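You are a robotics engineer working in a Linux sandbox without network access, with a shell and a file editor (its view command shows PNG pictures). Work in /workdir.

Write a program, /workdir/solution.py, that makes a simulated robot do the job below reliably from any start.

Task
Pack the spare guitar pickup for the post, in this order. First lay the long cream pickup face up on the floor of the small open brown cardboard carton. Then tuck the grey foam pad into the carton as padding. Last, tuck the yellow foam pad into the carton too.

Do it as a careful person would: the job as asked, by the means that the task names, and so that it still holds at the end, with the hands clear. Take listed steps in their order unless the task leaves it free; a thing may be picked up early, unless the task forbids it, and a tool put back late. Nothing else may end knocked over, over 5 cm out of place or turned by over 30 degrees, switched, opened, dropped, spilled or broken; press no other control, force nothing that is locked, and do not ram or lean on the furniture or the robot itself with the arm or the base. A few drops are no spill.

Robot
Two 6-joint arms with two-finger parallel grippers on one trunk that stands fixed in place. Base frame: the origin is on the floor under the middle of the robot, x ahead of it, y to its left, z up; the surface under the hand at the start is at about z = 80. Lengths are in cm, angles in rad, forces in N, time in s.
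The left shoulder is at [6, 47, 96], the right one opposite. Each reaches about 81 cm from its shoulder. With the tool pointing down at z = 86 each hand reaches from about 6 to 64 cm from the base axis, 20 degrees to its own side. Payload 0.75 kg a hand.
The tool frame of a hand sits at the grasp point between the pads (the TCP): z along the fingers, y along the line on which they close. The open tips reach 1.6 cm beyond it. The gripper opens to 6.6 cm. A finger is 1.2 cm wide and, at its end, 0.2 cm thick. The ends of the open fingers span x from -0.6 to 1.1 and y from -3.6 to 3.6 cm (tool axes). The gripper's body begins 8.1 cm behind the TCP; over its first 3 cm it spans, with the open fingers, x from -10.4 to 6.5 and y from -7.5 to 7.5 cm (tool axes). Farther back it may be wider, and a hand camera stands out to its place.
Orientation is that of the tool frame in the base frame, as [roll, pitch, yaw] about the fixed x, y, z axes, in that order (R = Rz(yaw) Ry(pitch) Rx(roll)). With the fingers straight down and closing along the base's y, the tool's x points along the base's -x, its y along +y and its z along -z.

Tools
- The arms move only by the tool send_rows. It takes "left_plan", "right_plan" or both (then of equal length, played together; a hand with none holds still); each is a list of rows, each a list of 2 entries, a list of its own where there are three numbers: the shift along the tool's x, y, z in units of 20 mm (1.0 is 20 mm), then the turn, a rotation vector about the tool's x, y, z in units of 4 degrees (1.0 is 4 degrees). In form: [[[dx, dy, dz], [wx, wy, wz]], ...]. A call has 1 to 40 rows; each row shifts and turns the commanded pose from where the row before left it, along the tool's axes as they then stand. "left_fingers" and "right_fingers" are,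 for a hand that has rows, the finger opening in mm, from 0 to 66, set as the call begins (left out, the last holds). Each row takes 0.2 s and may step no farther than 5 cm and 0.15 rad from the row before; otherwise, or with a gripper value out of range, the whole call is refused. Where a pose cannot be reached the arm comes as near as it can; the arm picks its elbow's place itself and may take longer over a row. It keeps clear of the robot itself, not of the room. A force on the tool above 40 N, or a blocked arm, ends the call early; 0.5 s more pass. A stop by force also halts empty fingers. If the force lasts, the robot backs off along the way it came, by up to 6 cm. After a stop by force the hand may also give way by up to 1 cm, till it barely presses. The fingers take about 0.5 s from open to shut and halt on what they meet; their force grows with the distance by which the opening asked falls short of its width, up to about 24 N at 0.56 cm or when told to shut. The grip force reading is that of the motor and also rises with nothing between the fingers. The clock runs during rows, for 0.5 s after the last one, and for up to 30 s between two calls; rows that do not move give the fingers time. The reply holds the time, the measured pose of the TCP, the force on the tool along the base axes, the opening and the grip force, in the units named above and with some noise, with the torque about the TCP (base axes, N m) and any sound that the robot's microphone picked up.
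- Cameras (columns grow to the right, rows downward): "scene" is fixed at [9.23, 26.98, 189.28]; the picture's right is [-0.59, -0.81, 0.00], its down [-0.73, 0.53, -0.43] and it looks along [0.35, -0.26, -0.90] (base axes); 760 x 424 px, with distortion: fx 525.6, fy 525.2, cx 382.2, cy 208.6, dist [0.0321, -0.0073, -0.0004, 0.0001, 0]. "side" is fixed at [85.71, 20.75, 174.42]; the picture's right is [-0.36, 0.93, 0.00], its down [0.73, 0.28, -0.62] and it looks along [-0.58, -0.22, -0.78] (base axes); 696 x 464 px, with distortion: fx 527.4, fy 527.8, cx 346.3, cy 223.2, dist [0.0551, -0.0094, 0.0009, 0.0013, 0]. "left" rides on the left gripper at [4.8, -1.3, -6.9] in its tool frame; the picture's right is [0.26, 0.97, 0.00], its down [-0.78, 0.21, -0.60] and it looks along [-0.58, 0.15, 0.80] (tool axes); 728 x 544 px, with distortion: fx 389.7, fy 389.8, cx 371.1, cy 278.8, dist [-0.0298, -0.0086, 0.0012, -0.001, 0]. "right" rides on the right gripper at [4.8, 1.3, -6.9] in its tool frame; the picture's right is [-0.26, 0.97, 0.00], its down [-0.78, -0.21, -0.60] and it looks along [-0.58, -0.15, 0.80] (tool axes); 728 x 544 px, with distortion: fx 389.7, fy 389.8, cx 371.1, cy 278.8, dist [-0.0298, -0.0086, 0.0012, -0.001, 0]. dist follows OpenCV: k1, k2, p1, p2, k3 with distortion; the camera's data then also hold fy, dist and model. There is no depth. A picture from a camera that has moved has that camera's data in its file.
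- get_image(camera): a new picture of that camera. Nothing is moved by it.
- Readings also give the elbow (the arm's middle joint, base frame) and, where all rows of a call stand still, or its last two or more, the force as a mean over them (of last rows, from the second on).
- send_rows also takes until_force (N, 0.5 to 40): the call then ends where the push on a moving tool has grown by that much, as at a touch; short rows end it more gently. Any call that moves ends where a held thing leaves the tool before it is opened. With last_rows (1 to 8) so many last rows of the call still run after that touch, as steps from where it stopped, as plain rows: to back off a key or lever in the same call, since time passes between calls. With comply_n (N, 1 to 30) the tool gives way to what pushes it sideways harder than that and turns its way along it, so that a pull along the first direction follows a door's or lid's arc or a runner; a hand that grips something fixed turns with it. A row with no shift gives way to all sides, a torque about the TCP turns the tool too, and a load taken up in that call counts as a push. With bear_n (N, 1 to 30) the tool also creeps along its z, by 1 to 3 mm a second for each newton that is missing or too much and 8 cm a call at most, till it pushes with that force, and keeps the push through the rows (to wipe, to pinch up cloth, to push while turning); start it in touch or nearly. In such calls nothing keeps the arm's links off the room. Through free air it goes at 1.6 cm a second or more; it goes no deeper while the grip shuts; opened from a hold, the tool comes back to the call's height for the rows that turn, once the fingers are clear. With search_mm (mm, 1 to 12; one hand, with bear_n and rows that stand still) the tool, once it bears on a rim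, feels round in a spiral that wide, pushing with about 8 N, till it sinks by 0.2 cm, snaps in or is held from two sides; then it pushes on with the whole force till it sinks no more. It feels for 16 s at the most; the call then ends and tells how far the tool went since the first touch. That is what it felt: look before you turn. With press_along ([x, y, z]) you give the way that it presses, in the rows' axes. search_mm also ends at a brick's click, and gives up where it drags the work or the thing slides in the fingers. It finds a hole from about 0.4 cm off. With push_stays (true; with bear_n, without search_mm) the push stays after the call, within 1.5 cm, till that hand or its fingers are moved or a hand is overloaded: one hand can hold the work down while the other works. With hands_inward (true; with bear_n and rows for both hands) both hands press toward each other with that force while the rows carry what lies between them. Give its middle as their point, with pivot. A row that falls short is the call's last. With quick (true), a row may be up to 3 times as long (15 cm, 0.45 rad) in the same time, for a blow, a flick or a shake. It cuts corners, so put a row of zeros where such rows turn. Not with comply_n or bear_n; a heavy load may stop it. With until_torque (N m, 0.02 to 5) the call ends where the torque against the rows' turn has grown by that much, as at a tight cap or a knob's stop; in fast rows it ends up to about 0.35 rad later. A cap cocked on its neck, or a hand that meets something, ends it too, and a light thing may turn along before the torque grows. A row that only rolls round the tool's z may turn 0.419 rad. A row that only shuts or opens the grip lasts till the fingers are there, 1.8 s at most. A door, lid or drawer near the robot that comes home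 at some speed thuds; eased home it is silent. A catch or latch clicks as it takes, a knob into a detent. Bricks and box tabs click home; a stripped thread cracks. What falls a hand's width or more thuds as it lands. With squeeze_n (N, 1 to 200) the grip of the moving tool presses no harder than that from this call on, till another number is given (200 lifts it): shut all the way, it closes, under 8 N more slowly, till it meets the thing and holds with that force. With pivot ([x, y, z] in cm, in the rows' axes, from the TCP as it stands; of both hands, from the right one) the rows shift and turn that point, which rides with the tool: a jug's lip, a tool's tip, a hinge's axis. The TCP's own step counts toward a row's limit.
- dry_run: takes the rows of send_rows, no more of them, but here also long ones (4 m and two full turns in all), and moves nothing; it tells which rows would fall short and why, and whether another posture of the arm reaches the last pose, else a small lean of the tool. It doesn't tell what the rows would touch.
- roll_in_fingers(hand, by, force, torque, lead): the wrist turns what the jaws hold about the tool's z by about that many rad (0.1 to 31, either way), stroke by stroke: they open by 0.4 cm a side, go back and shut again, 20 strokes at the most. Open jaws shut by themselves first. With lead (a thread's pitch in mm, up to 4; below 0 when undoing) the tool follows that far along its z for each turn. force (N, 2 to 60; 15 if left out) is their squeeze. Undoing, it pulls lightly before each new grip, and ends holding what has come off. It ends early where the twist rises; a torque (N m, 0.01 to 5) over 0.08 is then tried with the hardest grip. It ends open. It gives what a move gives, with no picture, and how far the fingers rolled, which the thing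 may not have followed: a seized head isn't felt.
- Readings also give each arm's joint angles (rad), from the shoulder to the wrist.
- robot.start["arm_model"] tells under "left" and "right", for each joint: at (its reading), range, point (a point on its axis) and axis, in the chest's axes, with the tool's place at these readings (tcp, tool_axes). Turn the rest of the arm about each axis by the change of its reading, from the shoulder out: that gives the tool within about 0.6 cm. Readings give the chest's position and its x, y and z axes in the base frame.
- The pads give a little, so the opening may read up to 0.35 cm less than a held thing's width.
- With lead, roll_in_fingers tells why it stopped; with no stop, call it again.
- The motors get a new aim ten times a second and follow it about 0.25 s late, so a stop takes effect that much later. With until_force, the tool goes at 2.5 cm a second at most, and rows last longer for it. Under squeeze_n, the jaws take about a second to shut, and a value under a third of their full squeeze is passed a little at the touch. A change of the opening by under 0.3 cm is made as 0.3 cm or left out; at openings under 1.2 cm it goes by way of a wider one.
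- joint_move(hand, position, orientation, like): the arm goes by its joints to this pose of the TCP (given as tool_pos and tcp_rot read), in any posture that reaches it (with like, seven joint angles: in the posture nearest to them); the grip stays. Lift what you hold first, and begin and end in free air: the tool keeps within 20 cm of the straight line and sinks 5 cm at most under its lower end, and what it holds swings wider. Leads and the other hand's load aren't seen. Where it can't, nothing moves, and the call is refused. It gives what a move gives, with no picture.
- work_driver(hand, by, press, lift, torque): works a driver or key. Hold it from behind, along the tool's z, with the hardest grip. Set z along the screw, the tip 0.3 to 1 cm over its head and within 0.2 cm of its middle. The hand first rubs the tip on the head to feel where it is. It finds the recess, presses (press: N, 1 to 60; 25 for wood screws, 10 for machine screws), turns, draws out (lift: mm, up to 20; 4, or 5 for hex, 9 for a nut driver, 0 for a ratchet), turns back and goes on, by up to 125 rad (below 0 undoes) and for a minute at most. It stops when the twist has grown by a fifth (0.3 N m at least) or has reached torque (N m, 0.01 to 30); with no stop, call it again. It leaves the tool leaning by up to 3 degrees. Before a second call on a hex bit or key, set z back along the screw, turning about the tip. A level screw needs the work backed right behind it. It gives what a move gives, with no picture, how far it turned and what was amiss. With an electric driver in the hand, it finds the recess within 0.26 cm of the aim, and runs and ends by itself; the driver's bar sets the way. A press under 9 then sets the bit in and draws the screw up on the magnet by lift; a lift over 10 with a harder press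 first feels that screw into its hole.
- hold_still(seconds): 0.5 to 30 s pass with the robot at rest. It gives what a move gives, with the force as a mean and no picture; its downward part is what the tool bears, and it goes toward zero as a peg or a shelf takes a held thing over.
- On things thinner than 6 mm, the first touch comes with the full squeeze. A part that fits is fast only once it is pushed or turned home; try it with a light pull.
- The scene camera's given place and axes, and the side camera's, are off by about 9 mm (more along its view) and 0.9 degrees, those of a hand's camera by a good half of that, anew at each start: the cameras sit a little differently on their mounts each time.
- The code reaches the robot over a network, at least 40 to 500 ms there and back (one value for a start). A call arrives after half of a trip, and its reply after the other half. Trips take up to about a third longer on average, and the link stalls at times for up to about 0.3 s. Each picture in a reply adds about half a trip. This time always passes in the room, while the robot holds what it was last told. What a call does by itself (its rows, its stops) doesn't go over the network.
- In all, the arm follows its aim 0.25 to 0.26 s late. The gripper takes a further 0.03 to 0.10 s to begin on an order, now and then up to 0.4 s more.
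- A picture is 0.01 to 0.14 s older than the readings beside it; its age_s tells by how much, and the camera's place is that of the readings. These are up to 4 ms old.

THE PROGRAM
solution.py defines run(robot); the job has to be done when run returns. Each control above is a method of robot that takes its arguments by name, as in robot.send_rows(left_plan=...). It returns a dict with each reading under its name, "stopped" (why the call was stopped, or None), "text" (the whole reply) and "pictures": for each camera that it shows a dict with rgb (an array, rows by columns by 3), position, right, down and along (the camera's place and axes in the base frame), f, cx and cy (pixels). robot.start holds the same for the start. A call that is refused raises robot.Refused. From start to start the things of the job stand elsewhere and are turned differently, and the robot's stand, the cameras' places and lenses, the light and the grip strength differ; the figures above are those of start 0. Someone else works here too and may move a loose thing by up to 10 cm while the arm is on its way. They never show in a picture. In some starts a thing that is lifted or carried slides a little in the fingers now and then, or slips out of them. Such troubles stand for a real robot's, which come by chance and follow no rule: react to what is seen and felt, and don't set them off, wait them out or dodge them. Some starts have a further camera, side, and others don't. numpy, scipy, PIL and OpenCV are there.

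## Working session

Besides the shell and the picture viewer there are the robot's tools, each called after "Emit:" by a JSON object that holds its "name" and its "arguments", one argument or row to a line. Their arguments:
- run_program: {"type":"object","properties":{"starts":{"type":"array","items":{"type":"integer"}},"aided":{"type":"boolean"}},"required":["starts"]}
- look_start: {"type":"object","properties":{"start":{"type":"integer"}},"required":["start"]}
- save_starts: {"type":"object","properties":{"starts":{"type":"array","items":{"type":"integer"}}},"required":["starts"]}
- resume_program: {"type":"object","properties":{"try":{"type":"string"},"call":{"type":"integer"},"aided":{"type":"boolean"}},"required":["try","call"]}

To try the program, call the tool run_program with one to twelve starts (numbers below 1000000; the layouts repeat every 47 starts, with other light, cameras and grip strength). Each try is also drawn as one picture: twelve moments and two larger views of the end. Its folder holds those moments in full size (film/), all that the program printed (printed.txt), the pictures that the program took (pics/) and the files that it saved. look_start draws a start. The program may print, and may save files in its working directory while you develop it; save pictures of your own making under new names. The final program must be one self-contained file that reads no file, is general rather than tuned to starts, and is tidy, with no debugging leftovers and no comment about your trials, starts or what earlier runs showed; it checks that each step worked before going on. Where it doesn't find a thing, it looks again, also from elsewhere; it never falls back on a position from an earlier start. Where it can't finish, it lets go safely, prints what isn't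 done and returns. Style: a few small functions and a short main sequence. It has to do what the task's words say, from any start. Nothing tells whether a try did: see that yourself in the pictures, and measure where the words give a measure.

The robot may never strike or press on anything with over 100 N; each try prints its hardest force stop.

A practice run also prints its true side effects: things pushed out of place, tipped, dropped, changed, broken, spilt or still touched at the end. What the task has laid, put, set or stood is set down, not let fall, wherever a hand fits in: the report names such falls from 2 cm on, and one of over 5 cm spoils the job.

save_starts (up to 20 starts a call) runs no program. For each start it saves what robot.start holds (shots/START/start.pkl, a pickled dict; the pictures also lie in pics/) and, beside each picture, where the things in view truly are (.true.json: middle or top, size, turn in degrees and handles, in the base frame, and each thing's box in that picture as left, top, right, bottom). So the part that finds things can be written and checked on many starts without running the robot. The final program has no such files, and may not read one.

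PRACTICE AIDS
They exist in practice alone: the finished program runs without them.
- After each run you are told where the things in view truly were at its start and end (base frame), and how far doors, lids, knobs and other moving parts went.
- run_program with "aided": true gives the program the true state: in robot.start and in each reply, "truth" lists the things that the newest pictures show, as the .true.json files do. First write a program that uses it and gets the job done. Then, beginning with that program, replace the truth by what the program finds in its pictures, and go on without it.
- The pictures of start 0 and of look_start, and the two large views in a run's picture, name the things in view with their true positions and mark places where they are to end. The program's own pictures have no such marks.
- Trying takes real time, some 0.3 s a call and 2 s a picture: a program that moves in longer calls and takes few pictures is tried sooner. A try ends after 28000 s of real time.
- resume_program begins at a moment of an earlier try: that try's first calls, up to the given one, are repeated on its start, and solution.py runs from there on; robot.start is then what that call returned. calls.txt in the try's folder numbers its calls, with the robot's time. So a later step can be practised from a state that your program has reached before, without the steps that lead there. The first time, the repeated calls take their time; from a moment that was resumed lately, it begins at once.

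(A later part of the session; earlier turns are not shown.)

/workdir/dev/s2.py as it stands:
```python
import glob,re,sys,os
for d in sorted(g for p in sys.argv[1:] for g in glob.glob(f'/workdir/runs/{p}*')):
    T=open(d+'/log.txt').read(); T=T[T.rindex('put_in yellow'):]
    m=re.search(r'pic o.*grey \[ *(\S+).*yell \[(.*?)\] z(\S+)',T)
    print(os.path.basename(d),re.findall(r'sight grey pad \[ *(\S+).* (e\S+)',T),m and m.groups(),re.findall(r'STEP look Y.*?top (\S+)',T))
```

Emit:
{"name": "run_program", "arguments": {
  "starts": [38,85,25,57],
  "aided": true
}}

```text
start 38: the program ran to its end; ended at 172 s after 138 calls; force stops 0; side effects: none; picture: runs/035_start38/film.png
truly, at the start (base frame, cm): cream spare pickup middle [34.5, 0.4, 80.7], turned -85.0 degrees; screw box top [33.5, 20.4, 80.4], turned -23.0 degrees; grey foam cleaning pad middle [39.5, 40.0, 81.4]; open screw carton middle [33.5, 20.4, 81.8], turned -23.0 degrees; yellow foam wax applicator middle [46.2, 8.9, 81.4]; rubber stamp middle [55.0, -46.0, 83.9], turned -90.0 degrees; ink pad lid middle [53.5, -56.5, 81.4], turned to -0.0 degrees (shut 0.0, open 115.0); black ink pad middle [53.7, -56.5, 80.6], turned -90.0 degrees; nine volt battery middle [31.5, 29.9, 80.8], turned -90.0 degrees; maple finish sample middle [62.0, -28.0, 80.6], turned -86.0 degrees; mahogany offcut middle [63.0, -69.0, 82.2], turned -90.0 degrees; open wax tin middle [71.0, -45.0, 81.0], turned -105.0 degrees; sanding block middle [71.0, -56.0, 81.5], turned 0.0 degrees; first tuning peg middle [59.8, 38.5, 83.3], turned to 0.0 degrees (shut 0.0, open 360.0); second tuning peg middle [59.8, 35.1, 83.3], turned to 0.0 degrees (shut 0.0, open 360.0); first string post middle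 [62.9, 38.5, 85.7], turned to 0.0 degrees (shut 0.0, open 360.0)
truly, at the end (base frame, cm): cream spare pickup middle [33.2, 22.5, 81.1], turned -24.0 degrees; screw box top [33.2, 20.1, 80.4], turned -23.0 degrees; grey foam cleaning pad middle [30.8, 20.4, 81.8]; open screw carton middle [33.2, 20.1, 81.8], turned -23.0 degrees; yellow foam wax applicator middle [35.5, 18.1, 81.8]; nine volt battery middle [31.5, 29.9, 80.8], turned -90.0 degrees; ink pad lid middle [53.5, -56.5, 81.4], turned to -0.0 degrees (shut 0.0, open 115.0); rubber stamp middle [55.0, -46.0, 83.9], turned -90.0 degrees; black ink pad middle [53.7, -56.5, 80.6], turned -90.0 degrees; first tuning peg middle [59.8, 38.5, 83.3], turned to 0.0 degrees (shut 0.0, open 360.0); second tuning peg middle [59.8, 35.1, 83.3], turned to 0.0 degrees (shut 0.0, open 360.0); third tuning peg middle [59.8, 31.7, 83.3], turned to 0.0 degrees (shut 0.0, open 360.0)
truly, parts that move: ink pad lid turns from 0 (shut) to 115 (open) degrees: -0 at the start, -0 to -0 on the way, -0 at the end; first tuning peg turns from 0 (shut) to 360 (open) degrees: 0 at the start, 0 to 0 on the way, 0 at the end; second tuning peg turns from 0 (shut) to 360 (open) degrees: 0 at the start, 0 to 0 on the way, 0 at the end; first string post turns from 0 (shut) to 360 (open) degrees: 0 at the start, 0 to 0 on the way, 0 at the end; third tuning peg turns from 0 (shut) to 360 (open) degrees: 0 at the start, 0 to 0 on the way, 0 at the end; second string post turns from 0 (shut) to 360 (open) degrees: 0 at the start, 0 to 0 on the way, 0 at the end; third string post turns from 0 (shut) to 360 (open) degrees: 0 at the start, 0 to 0 on the way, 0 at the end; fourth string post turns from 0 (shut) to 360 (open) degrees: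 -0 at the start, -0 to -0 on the way, -0 at the end
#23 Trying again: the left arm stopped: stopped in row 8 (left hand): the held thing left the tool; the commanded pose is now the measured one
end t172 left TRUTH carton [33.2 20.1] -23 z81.8 | pick [-0.94  2.21] z81.1 yaw-1 top81.9 0 | grey [-2.33 -0.66] z81.8 yaw-0 top83.2  | yell [ 2.9  -0.94] z81.8 yaw3 top83.4

start 85: the program ran to its end; ended at 274 s after 211 calls; force stops 8, the hardest at 40 N; side effects: none; picture: runs/035_start85/film.png
truly, at the start (base frame, cm): cream spare pickup middle [34.5, 0.4, 80.7], turned -85.0 degrees; screw box top [33.5, 20.4, 80.4], turned -23.0 degrees; grey foam cleaning pad middle [39.5, 40.0, 81.4]; open screw carton middle [33.5, 20.4, 81.8], turned -23.0 degrees; yellow foam wax applicator middle [46.2, 8.9, 81.4]; nine volt battery middle [31.5, 29.9, 80.8], turned -90.0 degrees; third tuning peg middle [59.8, 31.7, 83.3], turned to 0.0 degrees (shut 0.0, open 360.0); white index card middle [58.0, -14.0, 80.0], turned -90.0 degrees; second tuning peg middle [59.9, 35.1, 83.3], turned to 0.0 degrees (shut 0.0, open 360.0); first tuning peg middle [59.9, 38.5, 83.3], turned to 0.0 degrees (shut 0.0, open 360.0); third string post middle [62.9, 31.7, 85.7], turned to 0.0 degrees (shut 0.0, open 360.0); second string post middle [62.9, 35.1, 85.7], turned to 0.0 degrees (shut 0.0, open 360.0); first string post middle [62.9, 38.5, 85.7], turned to 0.0 degrees (shut 0.0, open 360.0)
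truly, at the end (base frame, cm): cream spare pickup middle [33.0, 22.4, 81.1], turned -24.0 degrees; screw box top [33.0, 19.9, 80.4], turned -24.0 degrees; grey foam cleaning pad middle [30.7, 19.9, 81.8]; open screw carton middle [33.0, 19.9, 81.8], turned -24.0 degrees; yellow foam wax applicator middle [35.4, 17.9, 81.8]; nine volt battery middle [31.5, 29.9, 80.8], turned -90.0 degrees; white index card middle [58.0, -14.0, 80.0], turned -90.0 degrees; maple finish sample middle [62.0, -28.0, 80.6], turned -86.0 degrees; red test probe middle [64.5, 10.0, 80.6], turned -90.0 degrees; first tuning peg middle [59.9, 38.5, 83.3], turned to 0.0 degrees (shut 0.0, open 360.0); second tuning peg middle [59.9, 35.1, 83.3], turned to 0.0 degrees (shut 0.0, open 360.0); first string post middle [62.9, 38.5, 85.7], turned to 0.0 degrees (shut 0.0, open 360.0); third tuning peg middle [59.8, 31.7, 83.3], turned to 0.0 degrees (shut 0.0, open 360.0)
truly, parts that move: third tuning peg turns from 0 (shut) to 360 (open) degrees: 0 at the start, 0 to 0 on the way, 0 at the end; second tuning peg turns from 0 (shut) to 360 (open) degrees: 0 at the start, 0 to 0 on the way, 0 at the end; first tuning peg turns from 0 (shut) to 360 (open) degrees: 0 at the start, 0 to 0 on the way, 0 at the end; third string post turns from 0 (shut) to 360 (open) degrees: 0 at the start, 0 to 0 on the way, 0 at the end; second string post turns from 0 (shut) to 360 (open) degrees: 0 at the start, 0 to 0 on the way, 0 at the end; first string post turns from 0 (shut) to 360 (open) degrees: 0 at the start, 0 to 0 on the way, 0 at the end; sixth string post turns from 0 (shut) to 360 (open) degrees: -0 at the start, -0 to -0 on the way, -0 at the end; fifth string post turns from 0 (shut) to 360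 (open) degrees: -0 at the start, -0 to -0 on the way, -0 at the end
#2 Trying again: the right arm stopped: stopped in row 3 (right hand): the force on the tool passed its limit at 40 N (the readings are from after the stop); the commanded pose is now the measured one
#27 Trying again: the pickup is not between the fingers
#31 Trying again: the left arm stopped: stopped in row 13 (left hand): the force on the tool passed its limit at 40 N (the readings are from after the stop) (hand on the other arm); the commanded pose is now the measured one
#37 Trying again: the left arm stopped: stopped in row 3 (right hand): the force on the tool passed its limit at 40 N (the readings are from after the stop); the commanded pose is now the measured one
#46 Trying again: the left arm stopped: stopped in row 2 (right hand): the force on the tool passed its limit at 40 N (the readings are from after the stop); the commanded pose is now the measured one
#52 Trying again: the left arm stopped: stopped in row 4 (left hand): the arm was blocked; the commanded pose is now the measured one
#56 Trying again: the left arm stopped: stopped in row 11 (left hand): the force on the tool passed its limit at 40 N (the readings are from after the stop) (hand on the other arm); the commanded pose is now the measured one
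#60 Trying again: the left arm stopped: stopped in row 11 (left hand): the force on the tool passed its limit at 40 N (the readings are from after the stop) (hand on the other arm); the commanded pose is now the measured one
#76 Trying again: the pickup is not between the fingers
#80 Trying again: the left arm stopped: stopped in row 13 (left hand): the force on the tool passed its limit at 40 N (the readings are from after the stop) (hand on the other arm); the commanded pose is now the measured one
#84 Trying again: the left arm stopped: stopped in row 13 (left hand): the force on the tool passed its limit at 40 N (the readings are from after the stop) (hand on the other arm); the commanded pose is now the measured one
#99 Trying again: the pickup is not between the fingers
end t274 left TRUTH carton [33.  19.9] -24 z81.8 | pick [-1.02  2.28] z81.1 yaw0 top81.9 0 | grey [-2.1  -0.94] z81.8 yaw1 top83.2  | yell [ 3.01 -0.85] z81.8 yaw1 top83.2

start 25: the program ran to its end; ended at 225 s after 137 calls; force stops 0; side effects: none; picture: runs/035_start25/film.png
truly, at the start (base frame, cm): cream spare pickup middle [31.5, -17.6, 80.7], turned -54.0 degrees; screw box top [42.3, -1.3, 80.4], turned -139.0 degrees; grey foam cleaning pad middle [36.5, 28.2, 81.4]; open screw carton middle [42.3, -1.3, 81.8], turned -139.0 degrees; yellow foam wax applicator middle [41.2, -15.6, 81.4]; nine volt battery middle [31.5, 9.4, 80.8], turned -90.0 degrees; third tuning peg middle [59.8, 21.7, 83.3], turned to 0.0 degrees (shut 0.0, open 360.0); third string post middle [62.9, 21.7, 85.7], turned to 0.0 degrees (shut 0.0, open 360.0); second tuning peg middle [59.8, 25.1, 83.3], turned to 0.0 degrees (shut 0.0, open 360.0); second string post middle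 [62.9, 25.1, 85.7], turned to 0.0 degrees (shut 0.0, open 360.0); first tuning peg middle [59.8, 28.5, 83.3], turned to 0.0 degrees (shut 0.0, open 360.0); white index card middle [58.0, -24.0, 80.0], turned -90.0 degrees; black test probe middle [64.5, 8.0, 80.6], turned -90.0 degrees; first string post middle [62.9, 28.5, 85.7], turned to 0.0 degrees (shut 0.0, open 360.0); sixth string post middle [67.1, 21.7, 85.7], turned to -0.0 degrees (shut 0.0, open 360.0); red test probe middle [64.5, 0.0, 80.6], turned -90.0 degrees
truly, at the end (base frame, cm): cream spare pickup middle [42.9, -3.5, 81.1], turned -140.0 degrees; screw box top [42.1, -1.2, 80.4], turned -140.0 degrees; grey foam cleaning pad middle [40.0, -2.0, 81.8]; open screw carton middle [42.1, -1.2, 81.8], turned -140.0 degrees; yellow foam wax applicator middle [44.1, 1.6, 81.8]; rubber stamp middle [55.0, -56.0, 83.9], turned -90.0 degrees; ink pad lid middle [53.5, -66.5, 81.4], turned to -0.0 degrees (shut 0.0, open 115.0); black ink pad middle [53.7, -66.5, 80.6], turned -90.0 degrees; maple finish sample middle [62.0, -38.0, 80.6], turned -86.0 degrees
truly, parts that move: third tuning peg turns from 0 (shut) to 360 (open) degrees: 0 at the start, 0 to 0 on the way, 0 at the end; third string post turns from 0 (shut) to 360 (open) degrees: 0 at the start, 0 to 0 on the way, 0 at the end; second tuning peg turns from 0 (shut) to 360 (open) degrees: 0 at the start, 0 to 0 on the way, 0 at the end; second string post turns from 0 (shut) to 360 (open) degrees: 0 at the start, 0 to 0 on the way, 0 at the end; first tuning peg turns from 0 (shut) to 360 (open) degrees: 0 at the start, 0 to 0 on the way, 0 at the end; first string post turns from 0 (shut) to 360 (open) degrees: 0 at the start, 0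 to 0 on the way, 0 at the end; sixth string post turns from 0 (shut) to 360 (open) degrees: -0 at the start, -0 to -0 on the way, -0 at the end; ink pad lid turns from 0 (shut) to 115 (open) degrees: -0 at the start, -0 to -0 on the way, -0 at the end
end t225 right TRUTH carton [42.1 -1.2] 40 z81.8 | pick [-0.87  2.28] z81.1 yaw0 top81.9 0 | grey [-2.12 -0.74] z81.8 yaw2 top83.2  | yell [ 3.33 -0.86] z81.8 yaw-2 top83.3

start 57: the program ran to its end; ended at 140 s after 118 calls; force stops 0; side effects: none; picture: runs/035_start57/film.png
truly, at the start (base frame, cm): cream spare pickup middle [27.6, -21.5, 80.7], turned -118.0 degrees; screw box top [43.3, -23.3, 80.4], turned -147.0 degrees; grey foam cleaning pad middle [46.3, -3.9, 81.4]; open screw carton middle [43.3, -23.3, 81.8], turned -147.0 degrees; yellow foam wax applicator middle [34.3, -36.5, 81.4]; first tuning peg middle [59.8, 28.5, 83.3], turned to 0.0 degrees (shut 0.0, open 360.0); cork-faced neck rest middle [65.0, 40.0, 81.8], turned -90.0 degrees; first string post middle [62.9, 28.5, 85.7], turned to 0.0 degrees (shut 0.0, open 360.0); second tuning peg middle [59.8, 25.1, 83.3], turned to 0.0 degrees (shut 0.0, open 360.0); second string post middle [62.9, 25.1, 85.7], turned to 0.0 degrees (shut 0.0, open 360.0); fourth string post middle [67.1, 28.5, 85.7], turned to -0.0 degrees (shut 0.0, open 360.0); third tuning peg middle [59.8, 21.7, 83.3], turned to 0.0 degrees (shut 0.0, open 360.0); third string post middle [62.9, 21.7, 85.7], turned to 0.0 degrees (shut 0.0, open 360.0); fifth string post middle [67.1, 25.1, 85.7], turned to -0.0 degrees (shut 0.0, open 360.0); fourth tuning peg middle [70.2, 28.5, 83.3], turned to -0.0 degrees (shut 0.0, open 360.0); sixth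 string post middle [67.1, 21.7, 85.7], turned to -0.0 degrees (shut 0.0, open 360.0)
truly, at the end (base frame, cm): cream spare pickup middle [43.4, -25.8, 81.1], turned -148.0 degrees; screw box top [43.0, -23.3, 80.4], turned -148.0 degrees; grey foam cleaning pad middle [40.7, -23.9, 81.8]; open screw carton middle [43.0, -23.3, 81.8], turned -148.0 degrees; yellow foam wax applicator middle [45.0, -21.0, 81.8]; rubber stamp middle [55.0, -56.0, 83.9], turned -90.0 degrees; ink pad lid middle [53.5, -66.5, 81.4], turned to -0.0 degrees (shut 0.0, open 115.0); black ink pad middle [53.7, -66.5, 80.6], turned -90.0 degrees
truly, parts that move: first tuning peg turns from 0 (shut) to 360 (open) degrees: 0 at the start, 0 to 0 on the way, 0 at the end; first string post turns from 0 (shut) to 360 (open) degrees: 0 at the start, 0 to 0 on the way, 0 at the end; second tuning peg turns from 0 (shut) to 360 (open) degrees: 0 at the start, 0 to 0 on the way, 0 at the end; second string post turns from 0 (shut) to 360 (open) degrees: 0 at the start, 0 to 0 on the way, 0 at the end; fourth string post turns from 0 (shut) to 360 (open) degrees: -0 at the start, -0 to -0 on the way, -0 at the end; third tuning peg turns from 0 (shut) to 360 (open) degrees: 0 at the start, 0 to 0 on the way, 0 at the end; third string post turns from 0 (shut) to 360 (open) degrees: 0 at the start, 0 to 0 on the way, 0 at the end; fifth string post turns from 0 (shut) to 360 (open) degrees: -0 at the start, -0 to -0 on the way, -0 at the end
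end t140 right TRUTH carton [ 43.  -23.3] 32 z81.8 | pick [-0.99  2.33] z81.1 yaw-0 top81.9 0 | grey [-2.27 -0.71] z81.8 yaw1 top83.2  | yell [ 2.91 -0.89] z81.8 yaw-2 top83.3
```

```bash
cd /workdir/dev; python3 s2.py 035_
```

```text
035_start25 [('-0.37', 'e1.00'), ('-0.04', 'e1.00')] ('-2.26', ' 3.22 -0.57', '83.2') ['4.5', '3.3']
035_start38 [('0.88', 'e1.00'), ('0.01', 'e1.00')] ('-2.33', ' 3.04 -0.77', '83.2') ['5.1', '3.3', '3.4']
035_start57 [('0.17', 'e1.00'), ('-0.02', 'e1.00')] ('-2.32', ' 3.03 -0.7 ', '83.1') ['4.8', '3.2', '3.3']
035_start85 [('0.61', 'e1.00'), ('0.05', 'e1.00')] ('-2.01', ' 3.28 -0.73', '83.4') ['5.0', '3.2']
```

```bash
cd /workdir/dev; wc -l *.py; cat /workdir/runs/035_start85/log.txt | head -120; cat /workdir/runs/035_start85/calls.txt | head -40
```

```text
   174 arm.py
    27 col.py
    85 dbg.py
    32 e1.py
    22 e2.py
    62 e3.py
     4 ed.py
   100 find.py
    62 fing.py
    17 fr.py
     8 geo.py
    11 holds.py
   507 job.py
    38 kin.py
    25 lay.py
    17 lg.py
    32 lib0.py
    11 mont.py
   156 p1.py
    72 p2.py
    27 p3.py
    15 pics.py
    21 res.py
    38 rp.py
     5 s2.py
     5 summ.py
    26 t1.py
    24 t10.py
    12 t11.py
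    10 t12.py
    20 t13.py
    17 t14.py
    17 t15.py
    13 t16.py
    23 t17.py
    16 t18.py
    13 t19.py
    15 t2.py
     9 t20.py
    13 t21.py
    30 t3.py
    17 t4.py
    11 t5.py
    11 t6.py
    17 t7.py
     5 t8.py
    25 t9.py
   252 vis.py
    10 x1.py
    18 x2.py
    16 x3.py
    13 x4.py
    30 x5.py
    21 x6.py
    15 x7.py
    16 x8.py
    25 x9.py
    51 xlib.py
  2384 total
#0 t0 == search 
#1 t2    l to [ 24.    50.01 100.  ] err [-0.09  0.06  0.18] rot 1.0 tilt 0 F [10.  0.  6.] o 6.6 0.1
#2 t4 TEXT clock: 3.8
left_tool_pos: [24.15, 49.93, 101.77]
left_tcp_rot: [3.14, 0.019, 2.695]
left_ft_force: [2.0, 1.2, 1.3]
left_ft_torque: [-0.16, 0.24, 0.0]
left_opening: 6.6
left_gripper_force: 0.1
left_joint angles: [-0.171, -0.593, 0.0, 2.246, 0.009, 1.473, -0.62]
left_elbow: [-5.71, 45.0, 124.19]
right_tool_pos: [29.25, -1.18, 106.37]
right_tcp_rot: [-3.1, -0.023, -3.126]
right_ft_force: [13.5, 24.7,
#2 t4    r to [ 23.98 -49.99 100.  ] err [ 4.89 48.74  4.78] rot 25.0 tilt 0 F [14. 25. 16.] o 6.6 0.1
#2 t4 >> Trying again: the right arm stopped: stopped in row 3 (right hand): the force on the tool passed its limit at 40 N (the readings are from after the stop); the commanded pose is now the measured one
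#2 t4 == survey pickup
#2 t4 == search 
#3 t5    r to [ 23.98 -49.99 100.  ] err [ 4.85 48.75  4.76] rot 25.0 tilt 0 F [13. 24. 18.] o 6.6 0.0
#5 t5    where {'carton': array([34.5 , 20.25])}
#6 t9    l to [32.19 21.21 91.  ] err [ 0.14  0.37 -0.01] rot 0.5 tilt 0 F [-10.  10.  -2.] o 6.6 0.1
#7 t9    fit rec carton [32.19 18.87 80.37] yaw -19 tilt 6.1 e1.00 s1.00 seen0.64 col0.98
#8 t11    l to [29.82 19.67 91.37] err [ 0.09  0.15 -0.1 ] rot 0.5 tilt 0 F [ 11. -11.  -0.] o 6.6 0.1
#9 t11    fit rec carton [31.92 19.05 80.07] yaw -19 tilt 5.5 e1.00 s1.00 seen0.96 col0.99
#9 t11 == fetch pickup
#9 t11 == search 
#10 t14    l to [ 24.    50.01 100.  ] err [-0.04  0.03 -0.04] rot 0.9 tilt 0 F [  1.  -2. -10.] o 6.6 0.1
#12 t14    where {'carton': array([32.42, 19.9 ]), 'pickup': array([36. ,  0.5])}
#13 t19    l to [35.67  2.98 91.  ] err [1.04 2.49 0.74] rot 3.8 tilt 0 F [-12.  30.  -4.] o 6.6 0.1
#14 t19    fit rec pickup [33.85 -0.28 80.86] yaw -83 tilt 1.9 e1.00 s1.00 seen1.00 col0.76
#15 t20    l to [33.55  2.2  91.86] err [ 3.2   3.25 -0.11] rot 4.3 tilt 0 F [-11.  28.  -3.] o 6.6 0.1
#16 t20    fit rec pickup [33.88 -0.23 80.93] yaw -83 tilt 1.4 e1.00 s1.00 seen1.00 col0.76
#16 t20 == pick_up left pickup 
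#17 t22    l to [33.88 -0.23 87.93] err [2.88 5.66 3.84] rot 4.4 tilt 0 F [-11.  27.  -2.] o 6.6 0.1
#18 t22    fit rec pickup [33.9  -0.11 81.18] yaw -83 tilt 0.3 e1.00 s1.00 seen1.00 col0.75
#19 t23    l to [36.76  5.43 91.77] err [ 0.   -0.02  0.01] rot 0.0 tilt 1 F [-9. 24. -1.] o 6.6 0.0
#20 t24    l to [33.9  -0.11 85.48] err [2.81 5.54 6.33] rot 4.4 tilt 0 F [-11.  29.  -2.] o 3.41 0.1
#21 t24    fit rec pickup [33.88 -0.16 80.97] yaw -83 tilt 0.0 e1.00 s1.00 seen0.33 col0.75
#22 t26    l to [33.88 -0.16 81.47] err [ 2.84  5.57 10.36] rot 4.3 tilt 0 F [-12.  26.  -3.] o 3.41 0.0
#23 t27    l to [33.88 -0.16 82.97] err [2.57 5.53 9.54] rot 3.9 tilt 0 F [-13.  30.  -7.] o 3.41 0.1
#24 t28    l to [33.88 -0.16 81.47] err [ 2.86  5.08 10.71] rot 4.1 tilt 0 F [12. -2. 11.] o 3.41 0.0
#25 t29    l to [33.88 -0.16 82.97] err [2.51 5.5  9.49] rot 3.8 tilt 0 F [-13.  30.  -7.] o 3.41 0.1
#26 t30    l to [33.88 -0.16 81.47] err [ 2.52  5.48 11.02] rot 3.8 tilt 0 F [-12.  27.  -6.] o 3.41 0.1
#27 t30    fit rec pickup [33.8  -0.22 80.88] yaw -84 tilt 0.0 e1.00 s1.00 seen0.35 col0.78
#27 t30 >> Trying again: the pickup is not between the fingers
#27 t30 == recover
#28 t31    l to [36.4   5.32 92.49] err [ 0.   -0.01  0.05] rot 0.1 tilt 0 F [-10.  26.  -6.] o 3.41 0.0
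#28 t31 == survey pickup
#29 t34    l to [30.05 20.7  91.13] err [ 3.95  6.03 14.11] rot 5.0 tilt 0 F [10. -7.  2.] o 6.6 0.0
#30 t34    fit rec carton [32.43 18.88 80.99] yaw -21 tilt 3.1 e1.00 s1.00 seen0.61 col1.00
#30 t34 == fetch pickup
#31 t38 TEXT clock: 37.5
left_tool_pos: [36.38, 11.04, 105.05]
left_tcp_rot: [-3.055, -0.077, 1.75]
left_ft_force: [17.0, -18.5, 10.5]
left_ft_torque: [-0.02, 0.18, -0.12]
left_opening: 6.6
left_gripper_force: 0.1
left_joint angles: [0.855, 0.508, 0.0, 0.876, 0.037, 1.869, -0.525]
left_elbow: [18.98, 32.1, 119.29]
right_tool_pos: [30.32, -1.98, 106.71]
right_tcp_rot: [-3.091, -0.01, 3.094]
right_ft_force: [-3.
#31 t38    l to [33.58  2.32 91.97] err [ 2.65  9.25 11.54] rot 8.8 tilt 0 F [ 17. -18.  10.] o 6.6 0.1
#31 t38 >> Trying again: the left arm stopped: stopped in row 13 (left hand): the force on the tool passed its limit at 40 N (the readings are from after the stop) (hand on the other arm); the commanded pose is now the measured one
#31 t38 == recover
#32 t38    l to [ 36.22  11.57 103.51] err [-0.13 -0.05 -0.27] rot 0.7 tilt 8 F [ 18. -19.   9.] o 6.6 0.0
#32 t38 == survey pickup
#33 t42    l to [30.1  19.79 91.99] err [ 0.36 -1.21  0.81] rot 6.0 tilt 0 F [ 10. -11.   1.] o 6.6 0.1
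#34 t42    fit rec carton [32.55 19.84 80.37] yaw -19 tilt 1.2 e1.00 s1.00 seen0.87 col1.00
#34 t42 == fetch pickup
#35 t44    l to [33.58  2.32 91.97] err [-2.07  5.94  0.41] rot 24.4 tilt 0 F [-9. 27. -4.] o 6.6 0.0
#36 t44    fit rec pickup [34.07  0.06 80.73] yaw -82 tilt 1.4 e1.00 s1.00 seen1.00 col0.78
#36 t44 == pick_up left pickup 
#37 t46 TEXT clock: 45.5
left_tool_pos: [32.1, 7.44, 92.66]
left_tcp_rot: [-3.061, 0.035, 2.117]
left_ft_force: [12.2, -16.7, -0.2]
left_ft_torque: [0.33, 0.13, -0.06]
left_opening: 6.6
left_gripper_force: 0.0
left_joint angles: [0.953, 0.431, 0.0, 1.417, 0.086, 1.267, -0.098]
left_elbow: [16.41, 32.41, 120.8]
right_tool_pos: [31.16, -2.49, 107.08]
right_tcp_rot: [-3.1, 0.0, 3.087]
right_ft_force: [6.3, 13.9, 
#37 t46    l to [34.07  0.06 87.73] err [-2.13  7.68  3.33] rot 23.3 tilt 0 F [ 12. -17.  -0.] o 6.6 0.0
#37 t46 >> Trying again: the left arm stopped: stopped in row 3 (right hand): the force on the tool passed its limit at 40 N (the readings are from after the stop); the commanded pose is now the measured one
#37 t46 == recover
#38 t47    l to [31.94  7.73 91.06] err [0.01 0.04 0.04] rot 0.1 tilt 0 F [ 11. -16.   1.] o 6.6 0.0
#38 t47 == survey pickup
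#39 t49    l to [30.3  20.86 91.41] err [ 0.72 -0.86  1.2 ] rot 6.2 tilt 0 F [ 11. -10.   2.] o 6.6 0.0
#40 t49    fit rec carton [32.92 19.95 80.48] yaw -19 tilt 0.9 e1.00 s1.00 seen0.85 col1.00
#40 t49 == fetch pickup
#41 t52    l to [33.72  2.53 91.73] err [-1.27  4.84  0.74] rot 17.4 tilt 0 F [-10.  30.  -6.] o 6.6 0.0
#42 t52    fit rec pickup [34.04  0.21 80.72] yaw -82 tilt 0.2 e1.00 s1.00 seen1.00 col0.77
#42 t52 == pick_up left pickup 
#43 t54    l to [34.04  0.21 87.72] err [-0.36  5.67  4.67] rot 18.3 tilt 0 F [-9. 35.  8.] o 6.6 0.1
#44 t54    fit rec pickup [34.02  0.18 80.81] yaw -82 tilt 0.1 e1.00 s1.00 seen1.00 col0.76
#45 t55    l to [33.68  5.89 92.38] err [ 0.04 -0.03 -0.03] rot 0.1 tilt 3 F [-8. 32.  8.] o 6.6 0.1
#46 t56 TEXT clock: 56.1
left_tool_pos: [32.93, 4.85, 89.93]
left_tcp_rot: [-3.067, 0.068, 1.956]
left_ft_force: [3.5, -4.7, -5.3]
left_ft_torque: [-0.2, -0.29, -0.03]
left_opening: 3.41
left_gripper_force: 0.0
left_joint angles: [0.967, 0.534, 0.0, 1.342, 0.093, 1.216, -0.251]
left_elbow: [17.6, 30.2, 118.79]
right_tool_pos: [32.44, -3.26, 107.17]
right_tcp_rot: [-3.096, 0.011, 3.07]
right_ft_force: [1.8, 4.6
#46 t56    l to [34.02  0.18 85.11] err [-1.19  4.97  3.22] rot 14.1 tilt 0 F [ 4. -5. -5.] o 3.41 0.0
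#46 t56 >> Trying again: the left arm stopped: stopped in row 2 (right hand): the force on the tool passed its limit at 40 N (the readings are from after the stop); the commanded pose is now the measured one
#46 t56 == recover
#47 t57    l to [32.83  5.16 88.33] err [-0.01  0.01  0.04] rot 0.0 tilt 1 F [ 1. -4. -5.] o 3.41 0.0
#47 t57 == survey pickup
#48 t60    l to [30.52 20.92 91.48] err [-0.12 -0.24  1.17] rot 4.0 tilt 0 F [ 11. -11.   1.] o 6.6 0.0
#49 t60    fit rec carton [32.93 20.06 80.47] yaw -19 tilt 0.0 e1.00 s1.00 seen1.00 col0.99
#49 t60 == fetch pickup
1 2.4 s send_rows
2 3.8 s send_rows
3 4.6 s send_rows
4 4.8 s get_image
5 5.0 s get_image
6 8.6 s send_rows
7 8.7 s get_image
8 10.6 s send_rows
9 10.8 s get_image
10 13.9 s send_rows
11 14.1 s get_image
12 14.3 s get_image
13 18.9 s send_rows
14 19.1 s get_image
15 20.5 s send_rows
16 20.6 s get_image
17 21.6 s send_rows
18 21.8 s get_image
19 23.0 s send_rows
20 24.3 s send_rows
21 24.5 s get_image
22 25.5 s send_rows
23 26.6 s send_rows
24 27.6 s send_rows
25 28.7 s send_rows
26 29.5 s send_rows
27 29.7 s get_image
28 30.9 s send_rows
29 33.9 s send_rows
30 34.1 s get_image
31 37.5 s send_rows
32 38.5 s send_rows
33 41.6 s send_rows
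34 41.7 s get_image
35 44.1 s send_rows
36 44.3 s get_image
37 45.5 s send_rows
38 46.6 s send_rows
39 49.1 s send_rows
40 49.2 s get_image
```

```bash
cd /workdir/dev; cat arm.py
```

```text
TIP = np.array([0.34, 0.0, 1.6])  # the point between the fingertips, in tool axes
WIDE = 6.6  # the full opening
NEVER = 1000.0  # the cost of a pose out of reach


def hand(frame, tips, lean):
    """Tool pose with the fingertips at a point of a frame, leaning toward the camera's side and the frame's y."""
    return frame @ pose(tips, turn([-lean[1], 0, 0]) @ turn([0, -lean[0], 0]) @ DOWN) @ pose(-TIP)


def backward(lean):
    """The way back along the fingers, per unit of height."""
    axis = hand(np.eye(4), [0, 0, 0], lean)[:3, 2]
    return axis / axis[2]


def vantage(lean, aside=0.0, distance=9.0):
    """Where the fingertips stand, from a thing on the bench, for the hand's camera to see all of it."""
    tips = 2 * UP + hand(np.eye(4), [0, 0, 0], lean)[:3, :3] @ [2.5, aside, -distance]
    return tips + backward(lean) * max(8.5 - tips[2], 0)


# The leans, as (pitch, roll), that a hand may take, and where each puts the wrist as seen from the fingertips.
LEANS = np.radians([(pitch, roll) for pitch in range(0, 41, 2) for roll in range(-40, 41, 2)])
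WRISTS = np.array([carry(hand(np.eye(4), [0, 0, 0], lean), [0, 0, -20]) for lean in LEANS])


class Arm:
    """One arm, steered by its readings and by what its camera shows."""

    def __init__(self, robot, side):
        self.robot, self.side = robot, side
        self.chain = Chain(robot.start, side)
        self.droop = np.zeros(3)  # how far the hand truly leans from its reading
        self.reach = 58.2  # the farthest that the wrist goes from the shoulder
        self.lag = np.array([[-3, -20, -5, -3, -3, -3], [3, 3, 5, 3, 3, 3]]) / 1000  # per joint, turning down and up
        self.held = self.in_hand = self.taken = None  # the thing held, its pose in the tool frame and where it came from
        self.parked = self.calibrated = self.levelled = False
        self.read(robot.start)
        self.command = self.reading
        self.mount = inv(self.reading) @ View(robot.start["pictures"][side]).place

    def read(self, reply):
        axes = Rotation.from_euler("xyz", reply[self.side + "_tcp_rot"]).as_matrix()
        self.reading = pose(reply[self.side + "_tool_pos"], axes)
        self.joints = self.chain.inverse(self.reading, np.array(reply[self.side + "_joint angles"])[JOINTS])
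        self.opening = reply[self.side + "_opening"]
        self.gripping = self.opening > 1 and reply[self.side + "_gripper_force"] > 0.55

    def bearing(self, T):
        """The direction of a place from the shoulder."""
        d = T[:3, 3] - self.chain.shoulder
        return np.arctan2(d[1], d[0])

    def bend(self, T):
        """The turn from the orientation read to the true one, which swings round with the waist."""
        return turn(turn(UP * self.bearing(T)) @ self.droop)

    @property
    def at(self):
        """The tool's pose, corrected for droop."""
        return pose(self.reading[:3, 3], self.bend(self.reading) @ self.reading[:3, :3])

    def lean(self, frame, tips, wanted=(0, 0)):
        """The lean nearest to a wanted one with which the fingertips reach a point, and what it costs."""
        wrists = carry(frame, tips) + WRISTS @ frame[:3, :3].T @ self.bend(frame)
        far = np.linalg.norm(wrists - self.chain.shoulder, axis=1) > self.reach
        twist = abs(wrapped(yaw_of(frame) - self.bearing(frame)))
        costs = (((LEANS - wanted) / [0.2, 0.12]) ** 2).sum(1) + 0.1 * twist ** 2 + NEVER * (far | (twist > 2.7))
        return costs.min(), LEANS[costs.argmin()]

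    def best_grip(self, T, pitch):
        """Cost, lean and frame for taking a thing from the better of its two ends."""
        frames = [T, T @ flat([0, 0, 0], np.pi)]
        options = [(*self.lean(frame, UP * 7, (pitch, 0)), frame) for frame in frames]
        return min(options, key=lambda option: option[0])

    def split(self, T):
        """An orientation as a lean and a yaw, the yaw within the wrist's range about the arm's bearing."""
        axis = np.cross(-UP, T[:3, 2])
        lean = axis * np.arccos(np.clip(-T[2, 2], -1, 1)) / max(length(axis), 1e-9)
        return np.r_[lean, wrapped(yaw_of(turn(-lean) @ T[:3, :3] @ DOWN) - self.bearing(T)) + self.bearing(T)]

    def between(self, A, B, share):
        x = self.split(A) * (1 - share) + self.split(B) * share
        return pose(A[:3, 3] * (1 - share) + B[:3, 3] * share, turn(x[:3]) @ turn(UP * x[3]) @ DOWN)

    def send(self, command, speed, opening=None, rest=1):
        """Runs the commanded pose along a line."""
        sweep = length(self.split(command) - self.split(self.command))
        count = int(max(length(command[:3, 3] - self.command[:3, 3]) / (0.2 * speed), sweep / 0.11)) + 1
        path = [self.between(self.command, command, k / count) for k in range(count + 1)] + [command] * rest
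        fingers = {} if opening is None else {self.side + "_fingers": float(np.clip(10 * opening, 0, 66))}
        self.parked = False
        for first in range(0, len(path) - 1, 40):
            part = path[first:first + 41]
            steps = [inv(a) @ b for a, b in zip(part, part[1:])]
            rows = [[(s[:3, 3] / 2).tolist(), (np.degrees(turn_of(s)) / 4).tolist()] for s in steps]
            try:
                reply = self.robot.send_rows(**{self.side + "_plan": rows}, **fingers)
            except self.robot.Refused as refusal:
                raise Trouble(f"the {self.side} arm's move was refused: {refusal}") from refusal
            self.read(reply)
            self.command = self.reading if reply["stopped"] else part[-1]
            if reply["stopped"]:
                # In a stretched arm the joints' friction alone can pass for a collision.
                self.reach -= 1.0 * (self.joints[2] < 0.9 and "force" in reply["stopped"])
                raise Trouble(f"the {self.side} arm stopped: {reply['stopped']}")

    def move(self, goal, opening=None, touching=False):
        """Goes to a pose, leading each joint by the lag that friction gave it in that direction before."""
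        goal = pose(goal[:3, 3], self.bend(goal).T @ goal[:3, :3])
        near = length(goal[:3, 3] - self.reading[:3, 3]) < 9 and length(self.split(goal) - self.split(self.reading)) < 0.4
        before = self.joints
        for share in () if near else (0.3, 0.6, 0.9):
            before = self.chain.inverse(self.between(self.reading, goal, share), before)
        target = self.chain.inverse(goal, before)
        way, moving = (target > before).astype(int), abs(target - before) > 0.001
        strain = self.chain.inverse(self.command, self.joints) - self.joints
        aim = target + np.where(moving, self.lag[way, range(6)], strain)
        q0 = self.joints
        self.send(self.chain.forward(aim)[0], 3 if touching else 6 if near else 15, opening)
        MOVES.append((self.side, q0, before, target, aim, self.joints, near, touching, self.held is not None, self.reading[:3, 3], self.chain.forward(self.joints)[1]))
        if near and not touching:
            self.lag[way[moving], np.flatnonzero(moving)] = (aim - self.joints)[moving].clip(-0.06, 0.06)

    def go(self, frame, tips, lean, within=np.inf, **options):
        """Brings the fingertips to a point of a frame, leaning further where the reach asks for it."""
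        cost, lean = self.lean(frame, tips, lean)
        if cost >= NEVER:
            raise Trouble(f"the {self.side} arm cannot reach far enough")
        self.move(hand(frame, tips, lean), **options)
        for _ in range(2):
            if length(carry(self.at, TIP) - carry(frame, tips)) > within:
                self.move(hand(frame, tips + 1.5 * backward(lean), lean))
                self.move(hand(frame, tips, lean), **options)

    def rise(self, height, **options):
        """Lifts the fingertips straight up to a height over the bench."""
        self.move(pose(UP * max(BENCH + height - carry(self.at, TIP)[2], 0)) @ self.at, **options)

    def fingers(self, opening):
        self.send(self.command, 1.0, opening, rest=2)

    def park(self):
        """Takes the open hand up and to its own side, out of the fixed cameras' way."""
        if not self.parked:
            sign = np.sign(self.chain.shoulder[1])
            if carry(self.at, TIP)[2] < BENCH + 7:
                self.rise(8)
            place = flat(self.chain.shoulder * [1, 1, 0] + [18, 3 * sign, BENCH], -0.45 * sign)
            self.go(place, [0, 0, 20], (0, 0), opening=WIDE)
            self.parked = True

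    def look(self):
        """A picture from the hand with the fingers blanked out; open fingers first calibrate the camera's mount."""
        picture = self.robot.get_image(camera=self.side)["pictures"][self.side]
        if not self.calibrated and self.opening > WIDE - 0.2:
            mount, found = fit_mount(View(picture, self.mount), self.opening)
            if found > 0.7:
                self.mount, self.calibrated = mount, True
        view = View(picture, self.at @ self.mount)
        for sign in (1, -1):
            view.hide(carry(self.at, finger(FINGER_BODY, self.opening, sign)), 4)
        return view

    def level(self, view, T):
        """Corrects the hand's lean, and the view, by a thing that lies flat; returns that thing's pose as then seen."""
        in_hand = inv(self.at) @ T
        self.droop = self.droop + 0.8 * turn(-UP * self.bearing(self.reading)) @ np.cross(T[:3, 2], UP)
        view.place, self.levelled = self.at @ self.mount, True
        return self.at @ in_hand
```

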